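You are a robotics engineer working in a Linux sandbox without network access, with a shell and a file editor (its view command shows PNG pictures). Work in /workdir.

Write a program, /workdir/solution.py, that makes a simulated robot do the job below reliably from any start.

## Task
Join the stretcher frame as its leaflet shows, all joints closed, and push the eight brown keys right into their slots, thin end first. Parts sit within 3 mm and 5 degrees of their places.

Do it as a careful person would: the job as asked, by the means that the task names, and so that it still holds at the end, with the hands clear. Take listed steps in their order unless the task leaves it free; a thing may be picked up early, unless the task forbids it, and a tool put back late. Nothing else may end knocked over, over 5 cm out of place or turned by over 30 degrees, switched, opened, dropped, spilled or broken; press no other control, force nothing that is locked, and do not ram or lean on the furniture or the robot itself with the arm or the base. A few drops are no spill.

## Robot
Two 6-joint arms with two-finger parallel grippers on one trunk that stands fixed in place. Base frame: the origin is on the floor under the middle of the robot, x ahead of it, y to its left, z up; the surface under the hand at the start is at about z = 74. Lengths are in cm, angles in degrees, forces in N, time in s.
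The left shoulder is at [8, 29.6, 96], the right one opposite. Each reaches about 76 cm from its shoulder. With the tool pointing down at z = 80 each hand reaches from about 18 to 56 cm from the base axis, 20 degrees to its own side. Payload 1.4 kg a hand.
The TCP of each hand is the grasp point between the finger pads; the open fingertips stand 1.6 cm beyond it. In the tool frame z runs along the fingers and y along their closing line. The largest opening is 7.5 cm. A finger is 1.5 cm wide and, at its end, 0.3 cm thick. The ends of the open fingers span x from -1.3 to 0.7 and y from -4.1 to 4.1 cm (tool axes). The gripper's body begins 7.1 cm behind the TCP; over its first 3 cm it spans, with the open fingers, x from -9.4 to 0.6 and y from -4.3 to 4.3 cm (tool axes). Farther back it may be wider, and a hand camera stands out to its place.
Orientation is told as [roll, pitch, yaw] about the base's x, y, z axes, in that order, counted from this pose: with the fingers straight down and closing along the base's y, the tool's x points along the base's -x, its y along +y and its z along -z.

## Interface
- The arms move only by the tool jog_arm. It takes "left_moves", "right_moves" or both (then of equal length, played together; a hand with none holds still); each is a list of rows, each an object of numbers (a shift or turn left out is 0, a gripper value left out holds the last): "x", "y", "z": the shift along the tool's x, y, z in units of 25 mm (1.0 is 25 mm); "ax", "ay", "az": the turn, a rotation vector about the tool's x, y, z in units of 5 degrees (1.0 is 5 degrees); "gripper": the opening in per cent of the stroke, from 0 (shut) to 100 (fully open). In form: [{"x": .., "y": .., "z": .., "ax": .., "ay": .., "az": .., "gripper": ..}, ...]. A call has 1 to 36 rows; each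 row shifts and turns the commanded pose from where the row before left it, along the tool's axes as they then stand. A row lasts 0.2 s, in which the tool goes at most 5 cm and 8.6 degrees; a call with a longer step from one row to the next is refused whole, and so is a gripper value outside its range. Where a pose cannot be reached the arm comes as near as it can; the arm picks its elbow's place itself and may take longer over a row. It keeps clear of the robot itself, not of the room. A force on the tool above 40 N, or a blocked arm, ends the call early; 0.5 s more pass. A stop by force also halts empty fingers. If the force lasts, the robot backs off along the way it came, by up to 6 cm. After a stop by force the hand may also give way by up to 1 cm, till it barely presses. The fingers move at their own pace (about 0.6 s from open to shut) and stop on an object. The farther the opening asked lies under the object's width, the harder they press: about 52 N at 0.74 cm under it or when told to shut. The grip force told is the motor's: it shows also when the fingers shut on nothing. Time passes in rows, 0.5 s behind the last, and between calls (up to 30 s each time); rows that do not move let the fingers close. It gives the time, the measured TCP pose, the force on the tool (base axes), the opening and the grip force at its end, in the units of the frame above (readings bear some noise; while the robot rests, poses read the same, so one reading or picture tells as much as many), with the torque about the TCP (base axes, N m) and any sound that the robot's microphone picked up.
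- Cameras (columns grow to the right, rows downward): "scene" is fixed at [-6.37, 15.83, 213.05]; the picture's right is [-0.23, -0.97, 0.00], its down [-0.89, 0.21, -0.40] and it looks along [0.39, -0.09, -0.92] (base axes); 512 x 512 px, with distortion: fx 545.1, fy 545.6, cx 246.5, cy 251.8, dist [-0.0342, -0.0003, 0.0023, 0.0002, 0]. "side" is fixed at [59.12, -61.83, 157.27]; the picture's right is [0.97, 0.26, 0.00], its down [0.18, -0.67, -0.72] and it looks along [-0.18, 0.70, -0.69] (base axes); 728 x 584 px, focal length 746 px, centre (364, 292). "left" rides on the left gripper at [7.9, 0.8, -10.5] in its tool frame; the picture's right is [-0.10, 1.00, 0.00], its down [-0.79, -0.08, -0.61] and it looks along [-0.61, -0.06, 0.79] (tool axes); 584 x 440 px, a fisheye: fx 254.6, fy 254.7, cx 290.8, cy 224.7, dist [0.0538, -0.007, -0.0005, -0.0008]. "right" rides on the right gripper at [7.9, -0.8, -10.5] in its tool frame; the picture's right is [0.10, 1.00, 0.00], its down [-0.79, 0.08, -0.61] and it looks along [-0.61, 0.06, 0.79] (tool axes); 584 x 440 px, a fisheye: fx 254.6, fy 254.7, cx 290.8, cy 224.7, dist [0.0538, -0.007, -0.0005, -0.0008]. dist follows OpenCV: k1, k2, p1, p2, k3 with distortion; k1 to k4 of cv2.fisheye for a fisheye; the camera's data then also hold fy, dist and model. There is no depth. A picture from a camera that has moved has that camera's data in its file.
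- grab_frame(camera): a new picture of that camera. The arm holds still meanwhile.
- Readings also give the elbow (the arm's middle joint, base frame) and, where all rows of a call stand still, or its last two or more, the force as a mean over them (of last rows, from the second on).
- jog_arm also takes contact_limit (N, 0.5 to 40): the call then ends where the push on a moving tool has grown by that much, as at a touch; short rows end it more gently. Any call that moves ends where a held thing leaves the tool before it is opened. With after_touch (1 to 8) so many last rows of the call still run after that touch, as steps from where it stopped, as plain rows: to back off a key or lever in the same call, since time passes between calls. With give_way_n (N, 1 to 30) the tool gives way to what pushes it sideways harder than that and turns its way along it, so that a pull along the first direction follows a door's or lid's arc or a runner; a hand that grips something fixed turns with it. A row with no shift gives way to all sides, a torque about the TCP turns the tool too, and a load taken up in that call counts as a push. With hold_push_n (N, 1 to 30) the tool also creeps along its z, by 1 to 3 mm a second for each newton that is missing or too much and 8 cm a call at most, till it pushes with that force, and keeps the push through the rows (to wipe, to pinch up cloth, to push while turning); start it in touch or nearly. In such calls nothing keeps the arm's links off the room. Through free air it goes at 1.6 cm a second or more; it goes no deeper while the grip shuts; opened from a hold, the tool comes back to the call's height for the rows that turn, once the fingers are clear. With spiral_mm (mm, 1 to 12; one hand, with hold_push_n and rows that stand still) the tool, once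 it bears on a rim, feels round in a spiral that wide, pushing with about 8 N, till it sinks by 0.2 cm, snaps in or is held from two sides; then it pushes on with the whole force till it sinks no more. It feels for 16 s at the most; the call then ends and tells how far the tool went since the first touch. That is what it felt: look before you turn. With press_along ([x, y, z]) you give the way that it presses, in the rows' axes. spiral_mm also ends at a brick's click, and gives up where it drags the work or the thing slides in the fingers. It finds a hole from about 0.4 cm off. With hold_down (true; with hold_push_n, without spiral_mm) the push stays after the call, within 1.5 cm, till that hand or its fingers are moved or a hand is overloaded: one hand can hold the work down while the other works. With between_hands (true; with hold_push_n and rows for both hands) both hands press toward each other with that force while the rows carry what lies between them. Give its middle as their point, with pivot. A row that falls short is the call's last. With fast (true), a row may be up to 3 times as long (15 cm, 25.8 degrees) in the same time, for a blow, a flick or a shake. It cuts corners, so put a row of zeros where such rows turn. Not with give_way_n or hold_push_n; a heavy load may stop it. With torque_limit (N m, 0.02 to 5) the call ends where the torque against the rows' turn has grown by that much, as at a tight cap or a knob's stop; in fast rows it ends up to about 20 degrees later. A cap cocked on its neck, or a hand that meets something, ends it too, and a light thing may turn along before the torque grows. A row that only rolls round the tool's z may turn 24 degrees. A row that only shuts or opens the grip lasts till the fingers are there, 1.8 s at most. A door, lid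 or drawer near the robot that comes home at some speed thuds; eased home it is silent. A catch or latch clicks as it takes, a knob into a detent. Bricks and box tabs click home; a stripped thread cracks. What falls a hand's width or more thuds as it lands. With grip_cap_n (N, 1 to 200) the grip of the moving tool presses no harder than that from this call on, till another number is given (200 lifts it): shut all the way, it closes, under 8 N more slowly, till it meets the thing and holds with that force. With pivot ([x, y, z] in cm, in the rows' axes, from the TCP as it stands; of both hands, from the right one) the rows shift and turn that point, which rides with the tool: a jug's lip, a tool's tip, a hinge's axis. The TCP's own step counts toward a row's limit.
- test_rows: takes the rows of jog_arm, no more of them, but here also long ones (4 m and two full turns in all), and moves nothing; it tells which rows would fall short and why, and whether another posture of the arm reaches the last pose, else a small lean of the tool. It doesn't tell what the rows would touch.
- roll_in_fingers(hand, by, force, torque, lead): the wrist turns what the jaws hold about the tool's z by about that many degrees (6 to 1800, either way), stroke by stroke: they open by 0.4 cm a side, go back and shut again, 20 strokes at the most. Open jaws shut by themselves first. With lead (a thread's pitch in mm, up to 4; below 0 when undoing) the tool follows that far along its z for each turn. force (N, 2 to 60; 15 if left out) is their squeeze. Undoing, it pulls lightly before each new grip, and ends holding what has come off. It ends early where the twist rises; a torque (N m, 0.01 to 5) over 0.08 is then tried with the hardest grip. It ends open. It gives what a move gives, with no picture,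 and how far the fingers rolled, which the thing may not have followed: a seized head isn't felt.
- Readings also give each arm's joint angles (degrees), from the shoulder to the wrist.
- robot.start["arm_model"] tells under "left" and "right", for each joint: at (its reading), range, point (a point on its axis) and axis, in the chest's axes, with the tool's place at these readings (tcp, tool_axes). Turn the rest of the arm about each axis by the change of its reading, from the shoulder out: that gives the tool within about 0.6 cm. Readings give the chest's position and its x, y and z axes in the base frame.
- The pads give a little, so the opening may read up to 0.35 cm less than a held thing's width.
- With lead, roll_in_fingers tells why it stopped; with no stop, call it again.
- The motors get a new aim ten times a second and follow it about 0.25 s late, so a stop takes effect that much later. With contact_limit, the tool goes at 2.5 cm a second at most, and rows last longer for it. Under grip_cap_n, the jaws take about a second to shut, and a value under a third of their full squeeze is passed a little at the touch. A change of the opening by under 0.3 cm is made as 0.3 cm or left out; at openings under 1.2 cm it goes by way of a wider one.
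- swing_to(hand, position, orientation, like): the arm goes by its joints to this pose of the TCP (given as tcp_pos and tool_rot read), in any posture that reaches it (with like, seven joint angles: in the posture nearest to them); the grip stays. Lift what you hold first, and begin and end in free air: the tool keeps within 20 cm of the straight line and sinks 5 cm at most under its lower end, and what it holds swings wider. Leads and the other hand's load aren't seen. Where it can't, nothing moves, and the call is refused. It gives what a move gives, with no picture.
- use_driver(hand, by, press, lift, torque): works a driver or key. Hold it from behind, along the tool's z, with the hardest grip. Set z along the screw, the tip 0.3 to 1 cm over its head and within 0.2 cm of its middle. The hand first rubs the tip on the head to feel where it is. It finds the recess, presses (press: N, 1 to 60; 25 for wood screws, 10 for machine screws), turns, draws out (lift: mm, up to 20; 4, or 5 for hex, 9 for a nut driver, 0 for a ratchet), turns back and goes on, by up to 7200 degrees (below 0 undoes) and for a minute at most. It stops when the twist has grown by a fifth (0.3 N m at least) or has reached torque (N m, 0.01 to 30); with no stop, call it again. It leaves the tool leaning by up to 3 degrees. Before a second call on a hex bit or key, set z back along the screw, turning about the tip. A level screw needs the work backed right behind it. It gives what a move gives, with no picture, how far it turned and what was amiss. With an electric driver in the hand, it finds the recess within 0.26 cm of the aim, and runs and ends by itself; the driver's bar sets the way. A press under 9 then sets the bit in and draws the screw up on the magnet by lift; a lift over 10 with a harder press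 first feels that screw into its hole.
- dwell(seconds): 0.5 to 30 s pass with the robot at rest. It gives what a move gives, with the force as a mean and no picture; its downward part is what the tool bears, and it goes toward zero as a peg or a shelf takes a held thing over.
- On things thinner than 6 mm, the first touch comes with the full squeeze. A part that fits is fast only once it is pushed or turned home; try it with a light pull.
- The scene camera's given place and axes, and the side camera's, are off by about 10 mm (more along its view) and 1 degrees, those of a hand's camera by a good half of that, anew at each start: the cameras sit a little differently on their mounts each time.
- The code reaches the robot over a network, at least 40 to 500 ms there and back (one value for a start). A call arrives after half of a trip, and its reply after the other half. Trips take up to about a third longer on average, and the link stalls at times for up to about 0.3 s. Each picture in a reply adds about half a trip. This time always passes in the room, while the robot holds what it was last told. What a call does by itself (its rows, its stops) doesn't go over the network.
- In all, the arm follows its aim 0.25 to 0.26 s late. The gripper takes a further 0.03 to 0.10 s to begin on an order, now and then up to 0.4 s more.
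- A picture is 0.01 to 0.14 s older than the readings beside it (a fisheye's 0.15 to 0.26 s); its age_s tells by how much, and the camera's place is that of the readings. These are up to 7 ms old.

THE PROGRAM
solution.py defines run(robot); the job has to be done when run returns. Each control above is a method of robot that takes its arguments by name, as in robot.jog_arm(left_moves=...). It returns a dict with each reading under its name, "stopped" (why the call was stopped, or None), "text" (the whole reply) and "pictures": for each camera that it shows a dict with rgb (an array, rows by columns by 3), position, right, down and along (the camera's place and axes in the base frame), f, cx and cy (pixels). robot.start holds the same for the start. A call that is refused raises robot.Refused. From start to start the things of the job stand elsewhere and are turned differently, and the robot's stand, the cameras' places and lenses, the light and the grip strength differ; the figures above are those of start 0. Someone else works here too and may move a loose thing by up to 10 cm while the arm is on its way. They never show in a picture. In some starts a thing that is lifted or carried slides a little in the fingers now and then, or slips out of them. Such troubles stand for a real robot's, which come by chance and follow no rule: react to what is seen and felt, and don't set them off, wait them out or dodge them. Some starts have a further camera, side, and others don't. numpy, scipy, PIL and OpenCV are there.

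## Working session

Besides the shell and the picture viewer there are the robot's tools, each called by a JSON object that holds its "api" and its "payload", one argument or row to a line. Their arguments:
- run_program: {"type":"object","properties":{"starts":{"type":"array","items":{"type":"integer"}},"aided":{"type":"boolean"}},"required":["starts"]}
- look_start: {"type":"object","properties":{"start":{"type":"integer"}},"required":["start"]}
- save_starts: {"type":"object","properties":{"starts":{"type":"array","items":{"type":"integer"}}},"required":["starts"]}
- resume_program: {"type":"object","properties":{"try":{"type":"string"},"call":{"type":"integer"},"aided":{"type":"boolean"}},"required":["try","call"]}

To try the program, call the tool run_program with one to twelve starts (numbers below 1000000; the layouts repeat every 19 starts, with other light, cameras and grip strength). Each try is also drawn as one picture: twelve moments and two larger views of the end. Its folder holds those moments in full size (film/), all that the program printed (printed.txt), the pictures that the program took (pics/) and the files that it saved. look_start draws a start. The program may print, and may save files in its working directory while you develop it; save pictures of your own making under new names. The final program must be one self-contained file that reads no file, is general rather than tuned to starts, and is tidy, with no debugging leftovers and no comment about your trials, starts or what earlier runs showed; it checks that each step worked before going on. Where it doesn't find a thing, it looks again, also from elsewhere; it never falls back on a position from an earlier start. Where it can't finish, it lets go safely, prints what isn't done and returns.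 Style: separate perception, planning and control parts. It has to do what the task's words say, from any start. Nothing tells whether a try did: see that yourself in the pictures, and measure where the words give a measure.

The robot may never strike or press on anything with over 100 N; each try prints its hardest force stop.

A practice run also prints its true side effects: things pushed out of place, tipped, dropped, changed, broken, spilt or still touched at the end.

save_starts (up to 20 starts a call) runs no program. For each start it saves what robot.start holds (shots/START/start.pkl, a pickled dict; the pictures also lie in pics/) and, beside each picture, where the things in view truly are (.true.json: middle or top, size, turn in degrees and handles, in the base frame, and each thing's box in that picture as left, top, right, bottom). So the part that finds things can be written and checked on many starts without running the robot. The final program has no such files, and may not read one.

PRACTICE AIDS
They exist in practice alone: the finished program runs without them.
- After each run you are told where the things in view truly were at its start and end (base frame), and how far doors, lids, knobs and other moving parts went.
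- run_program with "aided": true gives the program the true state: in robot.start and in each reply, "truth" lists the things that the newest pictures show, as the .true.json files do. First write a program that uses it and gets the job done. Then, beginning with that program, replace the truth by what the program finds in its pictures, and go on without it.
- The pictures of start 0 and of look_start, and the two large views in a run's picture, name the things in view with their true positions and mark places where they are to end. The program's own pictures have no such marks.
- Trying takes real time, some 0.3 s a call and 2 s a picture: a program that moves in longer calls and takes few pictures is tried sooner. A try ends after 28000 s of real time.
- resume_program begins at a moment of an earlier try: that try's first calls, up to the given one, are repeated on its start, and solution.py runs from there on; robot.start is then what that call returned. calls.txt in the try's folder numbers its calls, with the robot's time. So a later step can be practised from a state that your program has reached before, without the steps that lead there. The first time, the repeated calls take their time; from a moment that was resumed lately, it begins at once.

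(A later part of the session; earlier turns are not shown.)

```bash
cd /workdir && cat src/50_arm.py dev/lib.py dev/devtools.py dev/ex4.py lay.py; ls *.sh 2>/dev/null
```

```text
# ======================================================================================
# Control
# ======================================================================================

FULL_OPENING = 7.5


class Arm:
    """Moves one tool to true poses; it keeps track of the pose that the motors are told to hold."""

    def __init__(self, robot, world, name):
        self.robot, self.world, self.name = robot, world, name
        self.model = world.hands[name]
        self.command = self.model.reading
        self.force = np.zeros(3)
        self.stopped = None

    @property
    def tool(self):
        return self.model.tool

    @property
    def opening(self):
        return self.model.opening

    def send(self, rows, **options):
        """Plays rows; gives False if the arm stopped early or fell short."""
        for first in range(0, len(rows), 36):
            reply = self.robot.jog_arm(**{self.name + "_moves": rows[first:first + 36]}, **options)
            self.world.read(reply)
            self.force = np.array(reply[self.name + "_ft_force"])
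            self.stopped = reply["stopped"] or next((key for key in reply if "out of reach" in key), None)
            if self.stopped:
                self.command = self.model.reading
                return False
        return True

    def play(self, commands, speed, turn, still=0, **options):
        """Takes the command smoothly through a list of poses, at most speed cm and turn degrees a row."""
        knots = [self.command] + commands
        steps = [difference(b, a) for a, b in zip(knots, knots[1:])]
        marks = np.cumsum([0] + [max(norm(s[:3]) / speed, norm(s[3:]) / turn, 1e-6) for s in steps])
        count = int(np.ceil(marks[-1] + min(marks[-1], 3.0)))
        pace = np.minimum(np.minimum(np.arange(1, count + 1), np.arange(count, 0, -1)), 4.0)
        rows, last = [], self.command
        for mark in np.cumsum(pace) / pace.sum() * marks[-1]:
            k = min(np.searchsorted(marks, mark), len(steps)) - 1
            now = nudged(knots[k], steps[k] * (mark - marks[k]) / (marks[k + 1] - marks[k]))
            local = inverse(last) @ now
            values = np.r_[local[:3, 3] / 2.5, rot_vector(local[:3, :3]) / 5.0]
            rows.append(dict(zip(("x", "y", "z", "ax", "ay", "az"), map(float, values))))
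            last = now
        self.command = commands[-1]
        return self.send(rows + [{"x": 0.0}] * still, **options)

    def move(self, *tools, speed=3.0, turn=7.0, **options):
        """Goes through true tool poses on straight lines."""
        return self.play([self.model.reading_for(tool)[0] for tool in tools], speed, turn, **options)

    def nudge(self, step, speed=1.0, **options):
        """Shifts and turns the command by a step in the base frame."""
        return self.play([nudged(self.command, np.r_[step, np.zeros(6 - len(step))])], speed, 3.0, **options)

    def settle(self, tool, shift=0.06, turn=0.3, tries=4):
        """Works off what the joints' friction leaves between the tool and this pose."""
        for _ in range(tries):
            left = difference(tool, self.tool)
            if norm(left[:3]) < shift and norm(left[3:]) < turn:
                return True
            if not self.nudge(0.9 * left):
                return False
        return False

    def grip(self, opening, force=200.0):
        """Sets the opening; with opening 0 it squeezes with that force."""
        row = {"gripper": float(100 * np.clip(opening / FULL_OPENING, 0, 1))}
        self.send([row] + [{"x": 0.0}] * (5 if force < 200 else 1), grip_cap_n=float(force))
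        return self.opening


import glob,os,pickle,json,sys,time
def source(upto='99'):
    return ''.join(open(f).read() for f in sorted(glob.glob('/workdir/src/*.py')) if os.path.basename(f)[:2]<=upto)
exec(compile(source(os.environ.get('UPTO','99')),'solution','exec'))
def draw(view,bodies,outline=None,sc=2,crop=None):
    im=cv2.resize(view.rgb.astype(np.uint8)[...,::-1],None,fx=sc,fy=sc,interpolation=cv2.INTER_CUBIC)
    o=outline or Outline(view,bodies)
    px=view.pixels(o.points(view,bodies))
    g=getattr(o,'good',np.ones(len(px),bool))
    for p,k in zip(px,g):
        cv2.circle(im,tuple(np.rint(((p+.5)*sc-.5)*16).astype(int).tolist()),16,(255,0,0) if k else (0,0,255),-1,cv2.LINE_AA,4)
    if crop: im=im[crop[1]*sc:crop[3]*sc,crop[0]*sc:crop[2]*sc]
    return im
def grid(ims,cols):
    H=max(i.shape[0] for i in ims);W=max(i.shape[1] for i in ims)
    ims=[cv2.copyMakeBorder(i,0,H-i.shape[0],0,W-i.shape[1],0) for i in ims]
    while len(ims)%cols: ims.append(np.zeros_like(ims[0]))
    return np.vstack([np.hstack(ims[i:i+cols]) for i in range(0,len(ims),cols)])
def true_pose(t):
    n=t['name'];x,y,z=t['centre'];a=t['yaw']
    if n in('stamped stretcher bar','long stretcher bar'): return 'long',flat(x,y,BAR_Z,a+180)
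    if n=='short stretcher bar': return 'short',flat(x,y,BAR_Z,a-90)
    if n=='cross brace': return 'brace',flat(x,y,BAR_Z,a+90)
    if n=='canvas key': return 'key',flat(x,y,75.87,a+90)
    if n=='key rest': return 'rack',flat(x,y,74,a+90)
    return None,None
def read_pose(r,h): return pose(r[h+'_tcp_pos'],Rotation.from_euler('xyz',r[h+'_tool_rot'],degrees=True).as_matrix()@TOOL_DOWN)
np.set_printoptions(precision=2,suppress=True,linewidth=170)
import pickle,time,json,io,os,sys,traceback
np.set_printoptions(precision=2,suppress=True,linewidth=200)
LOG=open('log.txt','w',buffering=1)
def say(*a): print(*a,file=LOG)
def true_pose(t):
    n=t['name'];x,y,z=t['centre'];a=t['yaw']
    if n=='stamped stretcher bar': return 'long',flat(x,y,BAR_Z,a+180)
    if n=='long stretcher bar': return 'long',flat(x,y,BAR_Z,a+180)
    if n=='short stretcher bar': return 'short',flat(x,y,BAR_Z,a-90)
    if n=='cross brace': return 'brace',flat(x,y,BAR_Z,a+90)
    if n=='canvas key': return 'key',flat(x,y,75.87,a+90)
    if n=='key rest': return 'rack',flat(x,y,74,a+90)
    return None,None
class Spy:
    def __init__(s,robot): s.robot=robot;s.n=0;s.start=robot.start;s.Refused=robot.Refused;s.last=robot.start;s.truth=None
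    def __getattr__(s,name):
        f=getattr(s.robot,name)
        def g(**k):
            s.n+=1;r=f(**k);s.truth=r.get('truth') or s.truth
            if name=='jog_arm':
                s.last=r;h='left' if 'left_moves' in k else 'right'
                extra=[l for l in r['text'].split('\n') if not l.startswith(('left_','right_','chest','clock','left joints','right joints'))]
                say(f"   #{s.n} {h[0]} n={len(k[h+'_moves'])} t={r['clock']} p={r[h+'_tcp_pos']} r={r[h+'_tool_rot']} F={r[h+'_ft_force']} w={r[h+'_grip_width']} g={r[h+'_grip_force']}",{a:b for a,b in k.items() if 'moves' not in a} or '',extra or '')
            return r
        return g
def dump(view,name):
    im=cv2.resize(view.rgb.astype(np.uint8)[...,::-1],None,fx=2,fy=2,interpolation=cv2.INTER_CUBIC)
    o=getattr(view,'outline',None)
    if o is not None and hasattr(o,'target'):
        for p,k in zip(o.target-o.error[:,None]*o.normals,o.good):
            cv2.circle(im,tuple(np.rint(((p+.5)*2-.5)*16).astype(int).tolist()),14,(255,0,0) if k else (0,0,255),-1,cv2.LINE_AA,4)
    os.makedirs('fit',exist_ok=True);cv2.imwrite(f'fit/{name}.jpg',im)
def pp(p): 
    e=Rotation.from_matrix(p[:3,:3]).as_euler('xyz',degrees=True);return f'[{p[0,3]:.2f} {p[1,3]:.2f} {p[2,3]:.2f} | {e[0]:.1f} {e[1]:.1f} {e[2]:.1f}]'
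def down(p,yaw,lean=(0,0,0)): return pose(p,rot(lean)@rot((0,0,yaw))@TOOL_DOWN)
def run(robot):
    robot=Spy(robot);W=World(robot.start);A={h:Arm(robot,W,h) for h in HANDS};L,R=A['left'],A['right']
    SH=dict(long=long_shape(),short=short_shape(3.2,1),brace=short_shape(2.6,0),key=key_shape(),rack=rack_shape())
    for t in robot.start['truth']:
        k,p=true_pose(t)
        if k: W.add(Thing(k,SH[k],p),(.1,.1,.003,.02,.02,.5))
    for h in HANDS: say(W.calibrate_mount(h,robot.start['pictures'][h]))
    def look(h):
        t=time.time();v,bad=W.observe(h,robot.grab_frame(camera=h)['pictures'][h]);dump(v,f'{robot.n:03d}_{h}')
        say(f'look {robot.n} {h}',[(t.kind[0],t.matched,t.shown) for t in W.things if t.shown and t.kind!='key'],'bad',[b.kind for b in bad],f'{time.time()-t:.1f}s')
    for h in HANDS: W.observe(h,robot.start['pictures'][h])
    L.move(down((30,40,92),0))
    for p,y in(((40,-12,86),-40),((42,-5,85),80),((38,0,84),10),((44,-10,83),40)): R.move(down(p,y));look('right')
    R.move(down((30,-25,92),0))
    for p,y in(((42,25,86),50),((40,15,84),-20),((42,10,85),-90),((35,5,84),-60)): L.move(down(p,y));look('left')
    L.move(down((30,30,92),0))
    long,short=W.things[1],W.things[2]
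    # grasp the short bar, camera toward the robot
    R.move(down((45,-2,83),yaw_of(short.pose)));look('right');say(pp(short.pose))
    G=pose((-1.5,0,0.3),TOOL_DOWN)
    R.grip(5.5);R.move(shifted(short.pose@G,(0,0,4)));look('right');R.move(short.pose@G,speed=1.5);R.settle(short.pose@G);say('err',difference(R.tool,short.pose@G));look('right')
    R.grip(0);W.attach([short],R.model);W.loosen([short],(.1,.15,.05,.5,.5,1),R.tool);look('right');say(pp(short.pose),pp(short.grip))
    def goal(gap,z=0): return long.pose@flat(-CORNER_AT*np.sign(-long.pose[1,0])*-1*-1,1.6+6.8+gap,z,90)
    g=long.pose@flat(CORNER_AT*np.sign(-long.pose[1,0]),0,0);say(pp(g))
    def goal(gap,z=0): return long.pose@flat(CORNER_AT*np.sign(-long.pose[1,0]),1.6+6.8+gap,z,90)
    R.move(shifted(R.tool,(0,0,.5)),speed=.5)
    R.move(goal(3.2,.5)@inverse(short.grip),speed=1.5);look('right');say(pp(inverse(goal(0))@short.pose))
    for i in range(2):
        T=goal(2.6,.03)@inverse(short.grip);R.move(T,speed=.5);R.settle(T);look('right');say('rel',pp(inverse(goal(0))@short.pose),pp(short.grip))
    d=-goal(0)[:3,0]
    for i in range(8):
        R.nudge(d*.4);W.loosen([long],(.2,.2,0,0,0,1));W.loosen([short],(.05,.02,.05,.2,.5,.2),R.tool);look('right');say('rel',pp(inverse(goal(0))@short.pose),'long',pp(long.pose))
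    pickle.dump((W,robot.n),open('w.pkl','wb')) if False else None
import json,glob,pickle,sys
for s in range(19):
    d=pickle.load(open(f'shots/{s}/start.pkl','rb'))
    th={}
    for f in glob.glob(f'shots/{s}/pics/*.true.json'):
        for t in json.load(open(f))['things']:
            th[(t['name'],tuple(t['centre']))]=t
    print('==',s,'L',d['left_tcp_pos'],d['left_tool_rot'],'R',d['right_tcp_pos'],d['right_tool_rot'],'chest',d['chest position'],'scene',d['pictures']['scene']['position'],d['pictures']['scene']['f'], 'side' in d['pictures'] and d['pictures']['side']['position'])
    keys=[]
    for (n,c),t in sorted(th.items()):
        if n=='canvas key': keys.append((c,t['yaw']))
        elif 'bar' in n or 'brace' in n: print('   ',n,c,t['size'],t['yaw'])
    print('    keys',len(keys),keys[0],keys[-1], set(k[1] for k in keys))
    print('    other',[(n,c) for (n,c) in th if not('bar' in n or 'brace' in n or 'key' in n)])
```

View /workdir/start0/pics/000_scene.png

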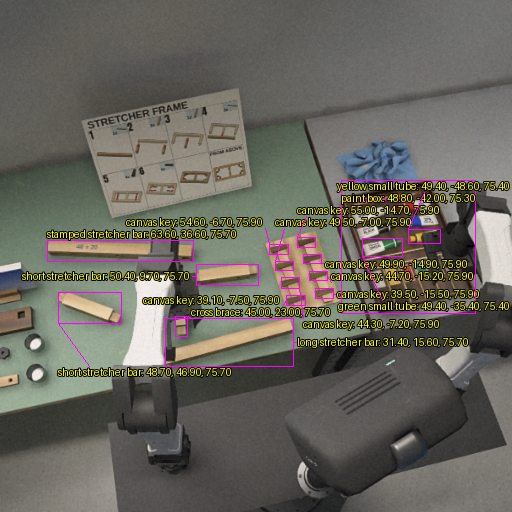

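View /workdir/start0/pics/000_side.png

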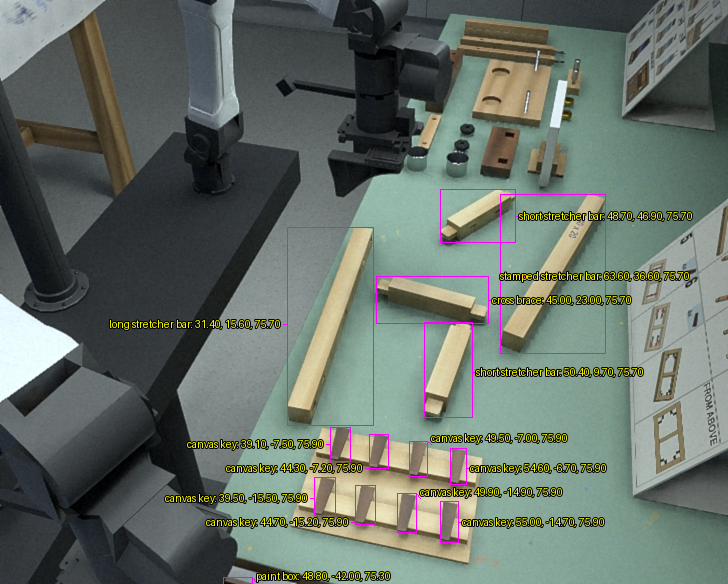

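```bash
cd /workdir && python3 lay.py | cut -c1-330 | head -75; cat dev/mont.py dev/crop.py; ls runs/006_start14 runs/006_start14/* | head -60
```

```text
== 0 L [31.61, 23.88, 96.8] [0.3, -0.2, -0.2] R [29.48, -40.6, 96.67] [-0.4, 0.2, -0.3] chest [0.01, 0.0, 95.99] scene [ -6.37  15.83 213.05] 545.1 [ 59.12 -61.83 157.27]
    cross brace (45.0, 23.0, 75.7) [2.6, 18.0, 3.4] 84.0
    long stretcher bar (31.4, 15.6, 75.7) [40.0, 3.2, 3.4] 93.0
    short stretcher bar (48.7, 46.9, 75.7) [3.2, 18.0, 3.4] -33.0
    short stretcher bar (50.4, 9.7, 75.7) [3.2, 18.0, 3.4] 176.0
    stamped stretcher bar (63.6, 36.6, 75.7) [40.0, 3.2, 3.4] -105.0
    keys 8 ((39.1, -7.5, 75.9), -177.0) ((55.0, -14.7, 75.9), -177.0) {-177.0}
    other [('paint box', (48.8, -42.0, 75.3)), ('green small tube', (49.4, -35.4, 75.4)), ('yellow small tube', (49.4, -48.6, 75.4))]
== 1 L [30.2, 14.21, 101.53] [-0.5, -0.1, -0.2] R [27.27, -44.55, 96.7] [-0.3, 0.3, -0.3] chest [0.0, 0.0, 96.01] scene [ 19.2    5.72 193.08] 382.4 [ 37.9   81.52 165.31]
    cross brace (50.2, 43.2, 75.7) [2.6, 18.0, 3.4] 89.0
    long stretcher bar (45.0, 16.0, 75.7) [40.0, 3.2, 3.4] 68.0
    short stretcher bar (49.1, 55.6, 75.7) [3.2, 18.0, 3.4] 87.0
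    short stretcher bar (73.8, 50.9, 75.7) [3.2, 18.0, 3.4] -7.0
    stamped stretcher bar (67.3, 9.3, 75.7) [40.0, 3.2, 3.4] 89.0
    keys 8 ((39.6, -18.9, 75.9), 180.0) ((55.2, -10.9, 75.9), 180.0) {180.0}
    other [('paint box', (53.8, -42.0, 75.3)), ('yellow small tube', (54.4, -48.5, 75.4)), ('green small tube', (54.4, -35.4, 75.4))]
== 2 L [25.97, 8.36, 101.52] [-0.3, 0.1, -0.2] R [32.11, -23.03, 100.74] [0.3, -0.2, 0.3] chest [0.0, 0.01, 96.01] scene [ 32.31 -32.82 179.17] 429.9 [ 50.13  56.44 166.65]
    cross brace (64.7, 32.3, 75.7) [2.6, 18.0, 3.4] 132.0
    long stretcher bar (34.0, 1.1, 75.7) [40.0, 3.2, 3.4] 90.0
    short stretcher bar (43.1, 34.0, 75.7) [3.2, 18.0, 3.4] 103.0
    short stretcher bar (48.1, -5.4, 75.7) [3.2, 18.0, 3.4] 64.0
    stamped stretcher bar (61.9, 2.1, 75.7) [40.0, 3.2, 3.4] -91.0
    keys 8 ((39.5, -25.9, 75.9), -178.0) ((55.3, -33.4, 75.9), -178.0) {-178.0}
    other [('green small tube', (49.4, -50.4, 75.4)), ('black small tube', (54.6, -50.4, 75.4))]
== 3 L [29.98, 15.05, 96.71] [0.1, -0.4, -0.3] R [27.01, -44.64, 96.56] [-0.5, 0.0, -0.3] chest [-0.0, -0.01, 96.01] scene [  4.24  -1.79 218.44] 557.9 [ 53.6  -77.55 147.38]
    cross brace (55.2, 39.6, 75.7) [2.6, 18.0, 3.4] -93.0
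    long stretcher bar (25.6, 5.6, 75.7) [40.0, 3.2, 3.4] 88.0
    short stretcher bar (34.6, 39.1, 75.7) [3.2, 18.0, 3.4] -111.0
    short stretcher bar (39.2, 13.3, 75.7) [3.2, 18.0, 3.4] 83.0
    stamped stretcher bar (54.6, 14.2, 75.7) [40.0, 3.2, 3.4] -89.0
    keys 8 ((35.7, -18.6, 75.9), 177.0) ((51.7, -11.5, 75.9), 177.0) {177.0}
    other [('paint box', (43.8, -47.0, 75.3)), ('green small tube', (44.4, -40.4, 75.4)), ('yellow small tube', (44.4, -53.6, 75.4))]
== 4 L [36.69, 23.78, 96.87] [-0.5, -0.3, -0.3] R [30.97, -12.45, 96.88] [0.6, -0.1, 0.2] chest [0.01, 0.01, 96.01] scene [ 23.82  27.67 179.14] 436.5 [ -7.92 -78.45 215.86]
    cross brace (45.5, 16.6, 75.7) [2.6, 18.0, 3.4] -25.0
    long stretcher bar (30.7, 12.2, 75.7) [40.0, 3.2, 3.4] 89.0
    short stretcher bar (38.9, 43.3, 75.7) [3.2, 18.0, 3.4] -110.0
    short stretcher bar (59.9, 43.5, 75.7) [3.2, 18.0, 3.4] 18.0
    stamped stretcher bar (62.2, 9.4, 75.7) [40.0, 3.2, 3.4] -90.0
    keys 8 ((38.3, -7.8, 75.9), -175.0) ((54.5, -14.6, 75.9), -175.0) {-175.0}
    other [('green small tube', (49.4, -35.4, 75.4)), ('black small tube', (54.6, -35.4, 75.4))]
== 5 L [26.64, 6.18, 96.88] [-0.5, -0.2, -0.3] R [23.33, -48.96, 96.74] [-0.5, 0.1, -0.4] chest [0.0, 0.01, 96.0] scene [ 17.12 -39.64 213.1 ] 679.2 [ 86.22 -78.27 140.02]
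    cross brace (52.6, 3.3, 75.7) [2.6, 18.0, 3.4] 142.0
    long stretcher bar (30.4, -2.4, 75.7) [40.0, 3.2, 3.4] 88.0
    short stretcher bar (44.7, 30.9, 75.7) [3.2, 18.0, 3.4] 92.0
    short stretcher bar (54.7, 20.3, 75.7) [3.2, 18.0, 3.4] 92.0
    stamped stretcher bar (69.1, -4.3, 75.7) [40.0, 3.2, 3.4] 99.0
    keys 8 ((40.7, -23.6, 75.9), -156.0) ((58.2, -24.6, 75.9), -156.0) {-156.0}
    other [('green small tube', (49.4, -55.4, 75.4)), ('paint box', (48.8, -62.0, 75.3)), ('yellow small tube', (49.4, -68.6, 75.4))]
== 6 L [31.68, 23.51, 101.74] [-0.3, -0.1, -0.2] R [28.42, -43.01, 96.69] [-0.4, 0.4, -0.2] chest [-0.01, 0.01, 95.99] scene [ 25.28  23.07 184.72] 454.4 [ 62.95 -60.85 162.34]
    cross brace (45.4, 10.9, 75.7) [2.6, 18.0, 3.4] -52.0
    long stretcher bar (33.9, 18.3, 75.7) [40.0, 3.2, 3.4] 89.0
    short stretcher bar (37.5, 44.5, 75.7) [3.2, 18.0, 3.4] 76.0
    short stretcher bar (53.2, 30.2, 75.7) [3.2, 18.0, 3.4] -28.0
    stamped stretcher bar (66.9, 24.5, 75.7) [40.0, 3.2, 3.4] 98.0
    keys 8 ((35.9, -13.0, 75.9), -159.0) ((53.3, -15.0, 75.9), -159.0) {-159.0}
    other [('green small tube', (49.4, -40.4, 75.4)), ('paint box', (48.8, -47.0, 75.3)), ('yellow small tube', (49.4, -53.6, 75.4))]
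== 7 L [26.76, 5.36, 96.86] [-0.5, 0.1, -0.3] R [29.94, -14.84, 100.18] [0.4, -0.1, 0.2] chest [-0.01, 0.0, 96.0] scene [ 27.23  44.57 178.44] 469.5 [ 31.83  95.12 137.78]
    cross brace (59.8, 40.8, 75.7) [2.6, 18.0, 3.4] -109.0
    long stretcher bar (31.4, 14.6, 75.7) [40.0, 3.2, 3.4] 93.0
    short stretcher bar (39.6, 47.5, 75.7) [3.2, 18.0, 3.4] 125.0
    short stretcher bar (52.6, 12.4, 75.7) [3.2, 18.0, 3.4] -25.0
    stamped stretcher bar (64.6, -0.4, 75.7) [40.0, 3.2, 3.4] 100.0
    keys 8 ((38.2, -18.6, 75.9), 180.0) ((53.8, -10.7, 75.9), 180.0) {180.0}
    other [('green small tube', (49.4, -35.4, 75.4)), ('black small tube', (54.6, -35.4, 75.4))]
== 8 L [29.28, 41.07, 96.61] [0.5, 0.1, 0.2] R [21.86, -50.95, 96.84] [-0.5, 0.1, -0.3] chest [-0.01, -0.01, 96.0] scene [ 29.77  24.02 183.33] 490.7 [ 46.91 -87.3  143.31]
    cross brace (65.0, 30.5, 75.7) [2.6, 18.0, 3.4] 22.0
    long stretcher bar (35.0, 3.0, 75.7) [40.0, 3.2, 3.4] 91.0
    short stretcher bar (48.1, 29.3, 75.7) [3.2, 18.0, 3.4] 157.0
    short stretcher bar (49.3, 8.8, 75.7) [3.2, 18.0, 3.4] 31.0
    stamped stretcher bar (67.5, -0.3, 75.7) [40.0, 3.2, 3.4] -73.0
    keys 8 ((43.7, -33.1, 75.9), -180.0) ((59.3, -25.1, 75.9), 180.0) {180.0, -180.0}
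    other [('dipper cup', (39.0, 46.5, 75.7)), ('dipper cup', (47.0, 46.5, 75.7)), ('head rail', (39.0, 58.5, 74.6))]
== 9 L [30.67, 13.22, 98.96] [-0.3, -0.1, -0.2] R [30.38, -13.8, 99.15] [0.5, 0.0, 0.2] chest [0.01, 0.01, 96.0] scene [  9.7   31.15 179.14] 439.7 [-10.35 -75.89 226.74]
    cross brace (57.3, 39.1, 75.7) [2.6, 18.0, 3.4] 76.0
    long stretcher bar (31.5, 17.7, 75.7) [40.0, 3.2, 3.4] 93.0
import sys,cv2,numpy as np
# usage: mont.py out cols scale files...
out,cols,sc=sys.argv[1],int(sys.argv[2]),float(sys.argv[3])
ims=[]
for f in sys.argv[4:]:
    im=cv2.imread(f); im=cv2.resize(im,None,fx=sc,fy=sc,interpolation=cv2.INTER_CUBIC if sc>1 else cv2.INTER_AREA)
    cv2.putText(im,f.split('/')[-1][:-4],(3,14),0,0.5,(0,255,255),1); ims.append(im)
H=max(i.shape[0] for i in ims);W=max(i.shape[1] for i in ims)
ims=[cv2.copyMakeBorder(i,0,H-i.shape[0],0,W-i.shape[1],0) for i in ims]
while len(ims)%cols: ims.append(np.zeros_like(ims[0]))
cv2.imwrite(out,np.vstack([np.hstack(ims[i:i+cols]) for i in range(0,len(ims),cols)]))
import sys,cv2,numpy as np
# crop.py out scale cols file:x0,y0,x1,y1 ...
out,sc,cols=sys.argv[1],float(sys.argv[2]),int(sys.argv[3]); ims=[]
for a in sys.argv[4:]:
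    f,b=a.split(':'); x0,y0,x1,y1=map(int,b.split(','))
    im=cv2.resize(cv2.imread(f)[y0:y1,x0:x1],None,fx=sc,fy=sc,interpolation=cv2.INTER_CUBIC); ims.append(im)
H=max(i.shape[0] for i in ims);W=max(i.shape[1] for i in ims)
ims=[cv2.copyMakeBorder(i,0,H-i.shape[0],0,W-i.shape[1],0) for i in ims]
while len(ims)%cols: ims.append(np.zeros_like(ims[0]))
cv2.imwrite(out,np.vstack([np.hstack(ims[i:i+cols]) for i in range(0,len(ims),cols)]))
runs/006_start14/calls.txt
runs/006_start14/film.png
runs/006_start14/log.txt
runs/006_start14/printed.txt
runs/006_start14/solution.py

runs/006_start14:
calls.txt
film
film.png
fit
log.txt
pics
printed.txt
solution.py

runs/006_start14/film:
00_0s.png
01_7s.png
02_12s.png
03_26s.png
04_34s.png
05_40s.png
06_46s.png
07_52s.png
08_57s.png
09_68s.png
10_74s.png
11_80s.png

runs/006_start14/fit:
003_right.jpg
005_right.jpg
007_right.jpg
009_right.jpg
012_left.jpg
014_left.jpg
016_left.jpg
018_left.jpg
021_right.jpg
024_right.jpg
030_right.jpg
032_right.jpg
035_right.jpg
040_right.jpg
042_right.jpg
044_right.jpg
046_right.jpg
048_right.jpg
050_right.jpg
052_right.jpg
054_right.jpg
056_right.jpg
058_right.jpg

runs/006_start14/pics:
000_left.json
000_left.png
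000_right.json
000_right.png
```

```bash
cd /workdir && python3 lay.py | cut -c1-230 | grep -v other | sed -n '64,140p' | cut -c1-150; cat runs/006_start14/log.txt | sed -n '1,60p' | cut -c1-200
```

```text
== 9 L [30.67, 13.22, 98.96] [-0.3, -0.1, -0.2] R [30.38, -13.8, 99.15] [0.5, 0.0, 0.2] chest [0.01, 0.01, 96.0] scene [  9.7   31.15 179.14] 439.7 [-
    cross brace (57.3, 39.1, 75.7) [2.6, 18.0, 3.4] 76.0
    long stretcher bar (31.5, 17.7, 75.7) [40.0, 3.2, 3.4] 93.0
    short stretcher bar (43.2, 47.9, 75.7) [3.2, 18.0, 3.4] 102.0
    short stretcher bar (47.3, 15.2, 75.7) [3.2, 18.0, 3.4] 73.0
    stamped stretcher bar (64.3, 7.3, 75.7) [40.0, 3.2, 3.4] 91.0
    keys 8 ((33.5, -15.4, 75.9), -174.0) ((49.9, -21.7, 75.9), -174.0) {-174.0}
== 10 L [30.76, 12.88, 96.83] [-0.4, -0.1, -0.3] R [28.71, -16.93, 101.55] [0.2, 0.2, 0.3] chest [-0.0, -0.01, 96.01] scene [ 28.55  23.4  183.6 ] 400
    cross brace (72.9, 43.8, 75.7) [2.6, 18.0, 3.4] 77.0
    long stretcher bar (42.9, 13.4, 75.7) [40.0, 3.2, 3.4] 79.0
    short stretcher bar (40.1, 45.8, 75.7) [3.2, 18.0, 3.4] 94.0
    short stretcher bar (43.2, 38.5, 75.7) [3.2, 18.0, 3.4] -89.0
    stamped stretcher bar (65.2, -2.2, 75.7) [40.0, 3.2, 3.4] -80.0
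    keys 8 ((34.7, -20.1, 75.9), 179.0) ((50.4, -12.3, 75.9), 179.0) {179.0}
== 11 L [30.68, 13.18, 96.76] [-0.3, 0.0, -0.3] R [34.71, -18.86, 96.77] [0.3, -0.1, 0.3] chest [-0.0, -0.02, 96.0] scene [ 18.41  41.65 207.69] 672.1
    cross brace (58.5, 41.9, 75.7) [2.6, 18.0, 3.4] 19.0
    long stretcher bar (34.3, -6.2, 75.7) [40.0, 3.2, 3.4] 92.0
    short stretcher bar (37.1, 39.2, 75.7) [3.2, 18.0, 3.4] 165.0
    short stretcher bar (49.3, 15.5, 75.7) [3.2, 18.0, 3.4] 134.0
    stamped stretcher bar (64.0, 10.1, 75.7) [40.0, 3.2, 3.4] -79.0
    keys 8 ((43.7, -23.1, 75.9), -180.0) ((59.3, -15.1, 75.9), 180.0) {180.0, -180.0}
== 12 L [29.86, 14.92, 99.41] [-0.4, 0.0, -0.2] R [28.1, -43.73, 96.81] [-0.4, 0.0, -0.4] chest [0.02, 0.02, 96.0] scene [ 13.17  28.7  182.64] 429.6 
    cross brace (40.7, 37.6, 75.7) [2.6, 18.0, 3.4] 101.0
    long stretcher bar (27.6, 24.7, 75.7) [40.0, 3.2, 3.4] 90.0
    short stretcher bar (40.8, 21.0, 75.7) [3.2, 18.0, 3.4] -65.0
    short stretcher bar (49.5, 51.7, 75.7) [3.2, 18.0, 3.4] 121.0
    stamped stretcher bar (55.9, 17.9, 75.7) [40.0, 3.2, 3.4] -94.0
    keys 8 ((40.6, -18.8, 75.9), 180.0) ((56.2, -10.9, 75.9), 180.0) {180.0}
== 13 L [30.24, 38.75, 96.73] [0.4, 0.2, 0.4] R [29.81, -25.87, 99.88] [0.3, -0.1, 0.2] chest [0.01, 0.0, 95.99] scene [ 20.3   29.56 211.62] 634.8 [-
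    cross brace (63.2, 32.3, 75.7) [2.6, 18.0, 3.4] 8.0
    long stretcher bar (35.2, -0.3, 75.7) [40.0, 3.2, 3.4] 90.0
    short stretcher bar (45.3, -0.6, 75.7) [3.2, 18.0, 3.4] 30.0
    short stretcher bar (50.1, 33.5, 75.7) [3.2, 18.0, 3.4] -10.0
    stamped stretcher bar (67.3, -15.2, 75.7) [40.0, 3.2, 3.4] 90.0
    keys 8 ((43.9, -31.0, 75.9), 176.0) ((60.0, -24.1, 75.9), 176.0) {176.0}
== 14 L [32.08, 9.44, 96.78] [-0.4, -0.1, -0.2] R [34.88, -18.77, 96.71] [-0.1, -0.4, 0.3] chest [0.01, -0.02, 95.99] scene [ 83.3   -1.33 210.92] 679
    cross brace (48.4, 19.1, 75.7) [2.6, 18.0, 3.4] -100.0
    long stretcher bar (31.0, 9.9, 75.7) [40.0, 3.2, 3.4] 92.0
    short stretcher bar (45.4, 30.0, 75.7) [3.2, 18.0, 3.4] 121.0
    short stretcher bar (47.4, -0.1, 75.7) [3.2, 18.0, 3.4] 63.0
    stamped stretcher bar (62.6, 10.1, 75.7) [40.0, 3.2, 3.4] -92.0
    keys 8 ((39.8, -18.7, 75.9), -174.0) ((56.2, -24.9, 75.9), -174.0) {-174.0}
== 15 L [25.26, 47.11, 101.09] [0.5, 0.1, 0.3] R [30.57, -13.47, 96.74] [0.3, -0.1, 0.3] chest [0.01, 0.0, 96.01] scene [ 30.99  20.26 182.36] 470.0 [
    cross brace (72.9, 24.8, 75.7) [2.6, 18.0, 3.4] -177.0
    long stretcher bar (59.1, 28.1, 75.7) [40.0, 3.2, 3.4] 92.0
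    short stretcher bar (38.5, 28.9, 75.7) [3.2, 18.0, 3.4] -15.0
    short stretcher bar (48.5, 27.9, 75.7) [3.2, 18.0, 3.4] 166.0
    stamped stretcher bar (64.7, 14.9, 75.7) [40.0, 3.2, 3.4] -91.0
    keys 8 ((38.5, -9.6, 75.9), -177.0) ((54.5, -16.8, 75.9), -177.0) {-177.0}
== 16 L [27.24, -1.5, 96.77] [-0.5, 0.0, -0.3] R [30.41, -34.89, 96.74] [-0.3, 0.1, 0.2] chest [-0.02, -0.0, 96.01] scene [ 28.78  20.38 176.28] 464.1
    cross brace (71.7, 24.3, 75.7) [2.6, 18.0, 3.4] -109.0
    long stretcher bar (43.0, -5.2, 75.7) [40.0, 3.2, 3.4] -93.0
    short stretcher bar (54.5, -11.9, 75.7) [3.2, 18.0, 3.4] -24.0
    short stretcher bar (56.1, 21.3, 75.7) [3.2, 18.0, 3.4] -161.0
    stamped stretcher bar (70.5, -4.1, 75.7) [40.0, 3.2, 3.4] -92.0
    keys 8 ((43.2, -38.9, 75.9), 178.0) ((59.0, -31.4, 75.9), 178.0) {178.0}
== 17 L [27.04, 44.55, 99.83] [0.4, -0.1, 0.5] R [24.87, -47.5, 96.6] [-0.5, 0.2, -0.2] chest [-0.02, -0.02, 96.0] scene [ 43.51  11.12 185.12] 443.3 
    cross brace (50.8, 18.9, 75.7) [2.6, 18.0, 3.4] -159.0
    long stretcher bar (35.7, 7.6, 75.7) [40.0, 3.2, 3.4] 83.0
    short stretcher bar (40.5, 31.5, 75.7) [3.2, 18.0, 3.4] -90.0
    short stretcher bar (43.4, 41.1, 75.7) [3.2, 18.0, 3.4] 92.0
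    stamped stretcher bar (62.4, 5.4, 75.7) [40.0, 3.2, 3.4] -87.0
    keys 8 ((38.0, -20.4, 75.9), -173.0) ((54.5, -26.4, 75.9), -173.0) {-173.0}
== 18 L [26.84, 4.95, 96.76] [-0.4, 0.1, -0.2] R [33.37, -26.84, 98.74] [-0.2, -0.2, 0.1] chest [-0.02, 0.01, 96.0] scene [ 36.38  21.27 176.61] 420.7
    cross brace (52.3, -0.8, 75.7) [2.6, 18.0, 3.4] -39.0
    long stretcher bar (35.0, -2.9, 75.7) [40.0, 3.2, 3.4] 90.0
    short stretcher bar (49.5, 15.1, 75.7) [3.2, 18.0, 3.4] -83.0
    short stretcher bar (56.2, 28.8, 75.7) [3.2, 18.0, 3.4] 161.0
    stamped stretcher bar (63.5, -4.3, 75.7) [40.0, 3.2, 3.4] -92.0
    keys 8 ((41.0, -37.8, 75.9), 178.0) ((56.9, -30.3, 75.9), 178.0) {178.0}
0.968503937007874
0.9369369369369369
   #1 l n=14 t=4.1 p=[29.88, 40.11, 91.9] r=[0.0, -1.5, 0.9] F=[-0.6, -0.1, -0.9] w=7.5 g=0.0  
   #2 r n=10 t=6.8 p=[39.84, -11.73, 86.02] r=[1.7, -0.9, -41.3] F=[-1.2, -1.1, 0.7] w=7.5 g=0.0  
look 3 right [('l', 151, 151), ('l', 39, 39), ('s', 169, 177), ('b', 41, 44), ('r', 238, 261)] bad [] 1.3s
   #4 r n=21 t=12.2 p=[41.77, -4.48, 85.01] r=[-1.4, -1.6, 77.8] F=[-1.0, -1.3, -0.9] w=7.5 g=0.1  
look 5 right [('l', 154, 157), ('l', 150, 157), ('s', 0, 140), ('r', 154, 174)] bad ['short'] 1.7s
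   #6 r n=14 t=16.4 p=[37.41, 0.84, 83.81] r=[1.3, -1.7, 8.6] F=[-1.9, -1.0, -1.2] w=7.5 g=0.1  
look 7 right [('l', 249, 249), ('s', 0, 122), ('s', 72, 76), ('b', 57, 58), ('r', 249, 288)] bad ['short'] 1.1s
   #8 r n=8 t=19.3 p=[43.72, -9.08, 83.04] r=[-0.3, -2.5, 37.9] F=[-1.4, -0.5, 0.2] w=7.5 g=0.0  
look 9 right [('l', 225, 273), ('s', 0, 120), ('s', 13, 13), ('r', 254, 310)] bad ['short'] 1.3s
   #10 r n=11 t=22.8 p=[30.1, -24.81, 91.72] r=[0.3, -2.4, -1.4] F=[0.7, 0.1, -0.6] w=7.5 g=0.0  
   #11 l n=11 t=25.7 p=[41.99, 24.92, 86.1] r=[-2.0, -0.3, 50.5] F=[-0.7, 0.5, -0.7] w=7.5 g=0.0  
look 12 left [('l', 229, 229), ('l', 115, 145), ('s', 0, 81), ('s', 145, 154), ('b', 116, 117)] bad ['short'] 1.3s
   #13 l n=14 t=29.7 p=[39.85, 14.62, 83.89] r=[-1.2, -1.8, -18.9] F=[-2.5, 0.8, 0.8] w=7.5 g=0.0  
look 14 left [('l', 71, 71), ('l', 209, 209), ('s', 0, 63), ('s', 118, 128), ('b', 90, 99), ('r', 107, 114)] bad ['short'] 1.2s
   #15 l n=14 t=33.8 p=[41.53, 9.5, 84.79] r=[0.8, -1.9, -89.0] F=[0.6, -0.8, -0.8] w=7.5 g=0.0  
look 16 left [('l', 211, 211), ('l', 218, 224), ('s', 0, 111), ('b', 159, 162), ('r', 21, 28)] bad ['short'] 1.4s
   #17 l n=8 t=36.6 p=[34.48, 4.32, 83.9] r=[-0.3, -1.9, -59.7] F=[0.4, -0.1, 0.2] w=7.5 g=0.0  
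look 18 left [('l', 180, 180), ('l', 139, 139), ('s', 0, 51), ('b', 161, 166), ('r', 55, 56)] bad ['short'] 1.0s
   #19 l n=13 t=40.5 p=[29.92, 29.92, 91.63] r=[-0.5, -1.8, 0.3] F=[-0.1, -0.2, -1.4] w=7.5 g=0.0  
   #20 r n=13 t=43.8 p=[44.99, -1.17, 83.17] r=[2.7, -1.3, -28.7] F=[-3.0, -2.4, -0.6] w=7.5 g=0.0  
look 21 right [('l', 192, 193), ('l', 86, 123), ('s', 0, 203), ('b', 136, 143), ('r', 172, 192)] bad ['short'] 1.1s
[47.37 -0.07 75.70 | 0.0 -0.0 -27.3]
   #22 r n=2 t=45.6 p=[44.76, -1.23, 82.92] r=[2.4, -1.2, -29.0] F=[1.5, 0.2, -1.2] w=5.49 g=0.2 {'grip_cap_n': 200.0} 
   #23 r n=3 t=46.9 p=[45.89, 1.75, 80.27] r=[3.1, -1.3, -28.8] F=[-2.9, -2.6, -0.6] w=5.49 g=0.1  
look 24 right [('l', 155, 157), ('l', 102, 129), ('s', 0, 180), ('b', 138, 142), ('r', 205, 215)] bad ['short'] 1.1s
   #25 r n=6 t=49.6 p=[45.87, 1.71, 76.33] r=[2.6, -1.1, -28.9] F=[0.3, 0.1, 0.0] w=5.49 g=0.0  
   #26 r n=1 t=50.6 p=[45.78, 1.68, 75.89] r=[2.5, -1.0, -28.9] F=[1.7, 1.3, 0.2] w=5.49 g=0.0  
   #27 r n=1 t=51.5 p=[45.89, 1.78, 76.01] r=[2.7, -1.1, -28.9] F=[-3.5, -2.7, 0.3] w=5.49 g=0.0  
   #28 r n=1 t=52.4 p=[45.79, 1.78, 75.95] r=[2.6, -1.1, -28.9] F=[1.4, 1.8, 0.2] w=5.49 g=0.0  
   #29 r n=1 t=53.3 p=[45.82, 1.67, 75.95] r=[2.7, -1.0, -29.2] F=[1.1, 0.9, -0.3] w=5.49 g=0.0  
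err [-0.1   0.02 -0.11  0.02  0.01 -0.05]
look 30 right [('l', 119, 119), ('l', 112, 129), ('s', 0, 152), ('b', 115, 116), ('r', 209, 216)] bad ['short'] 1.1s
   #31 r n=2 t=55.5 p=[45.77, 1.72, 75.95] r=[2.7, -1.0, -29.3] F=[1.3, 0.5, -1.0] w=0.0 g=43.0 {'grip_cap_n': 200.0} 
look 32 right [('l', 135, 135), ('l', 113, 130), ('s', 0, 126), ('b', 116, 118), ('r', 228, 237)] bad ['short'] 1.1s
[47.37 -0.07 75.70 | 0.0 -0.0 -27.3] [-1.60 0.10 0.09 | -179.9 0.1 179.8]
[31.67 -8.41 75.69 | -0.0 0.0 -88.1]
   #33 r n=2 t=57.3 p=[45.7, 1.65, 76.31] r=[2.8, -1.0, -29.3] F=[2.8, 2.3, -0.8] w=0.0 g=42.1  
   #34 r n=10 t=60.0 p=[41.59, -7.15, 76.16] r=[1.7, -1.8, -0.3] F=[1.2, 1.4, -0.9] w=0.0 g=42.3  
look 35 right [('l', 54, 55), ('l', 88, 102), ('s', 1, 125), ('s', 21, 21), ('b', 136, 140), ('r', 318, 361)] bad ['short'] 1.3s
[3.23 0.26 0.45 | 0.4 0.2 -0.2]
   #36 r n=4 t=62.2 p=[40.97, -7.34, 75.74] r=[1.5, -1.9, -0.2] F=[1.9, 2.0, -0.5] w=0.0 g=42.8  
   #37 r n=1 t=63.1 p=[40.85, -7.37, 75.71] r=[1.3, -2.1, 0.0] F=[1.4, 1.7, -1.5] w=0.0 g=42.3  
   #38 r n=1 t=64.0 p=[40.84, -7.36, 75.7] r=[1.3, -2.1, 0.0] F=[2.1, 1.3, -0.7] w=0.0 g=42.0  
   #39 r n=1 t=64.9 p=[40.92, -7.4, 75.71] r=[1.3, -2.1, -0.1] F=[-0.5, 0.5, 0.8] w=0.0 g=42.3  
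look 40 right [('l', 50, 51), ('l', 101, 101), ('s', 0, 126), ('s', 18, 20), ('b', 131, 135), ('r', 308, 350)] bad ['short'] 1.1s
rel [2.60 -0.07 0.01 | 0.1 -0.0 -0.1] [-1.59 0.10 0.09 | -179.9 0.1 179.8]
   #41 r n=1 t=66.5 p=[40.93, -7.36, 75.74] r=[1.4, -2.1, -0.1] F=[0.0, 0.4, -0.1] w=0.0 g=42.2  
look 42 right [('l', 49, 50), ('l', 101, 101), ('s', 0, 126), ('s', 19, 20), ('b', 131, 135), ('r', 307, 349)] bad ['short'] 1.1s
rel [2.63 -0.05 0.03 | 0.1 -0.1 -0.1] [-1.59 0.10 0.09 | -179.9 0.1 179.8]
   #43 r n=1 t=68.0 p=[40.61, -7.39, 75.69] r=[1.4, -2.2, 0.1] F=[3.0, 0.5, 2.4] w=0.0 g=42.6  
look 44 right [('l', 49, 50), ('l', 108, 108), ('s', 0, 126), ('s', 22, 22), ('b', 133, 136), ('r', 291, 342)] bad ['short'] 1.2s
rel [2.37 -0.16 -0.01 | 0.1 -0.1 0.0] long [31.04 10.00 75.70 | -0.0 0.0 -88.1]
   #45 r n=1 t=69.7 p=[40.3, -7.35, 75.68] r=[1.3, -2.3, 0.2] F=[2.7, 0.6, 1.0] w=0.0 g=42.2  
look 46 right [('l', 50, 51), ('l', 110, 110), ('s', 0, 112), ('s', 22, 22), ('b', 136, 138), ('r', 295, 333)] bad ['short'] 1.1s
rel [2.07 -0.13 -0.01 | -0.0 -0.2 0.1] long [31.04 10.00 75.70 | -0.0 0.0 -88.1]
   #47 r n=1 t=71.3 p=[39.81, -7.48, 75.7] r=[1.2, -2.1, 0.2] F=[2.8, 1.1, -0.7] w=0.0 g=42.0  
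look 48 right [('l', 49, 50), ('l', 125, 125), ('s', 0, 106), ('s', 21, 24), ('b', 135, 136), ('r', 266, 318)] bad ['short'] 1.2s
rel [1.56 -0.23 -0.01 | -0.1 -0.0 0.1] long [31.05 9.99 75.70 | -0.0 0.0 -88.1]
```

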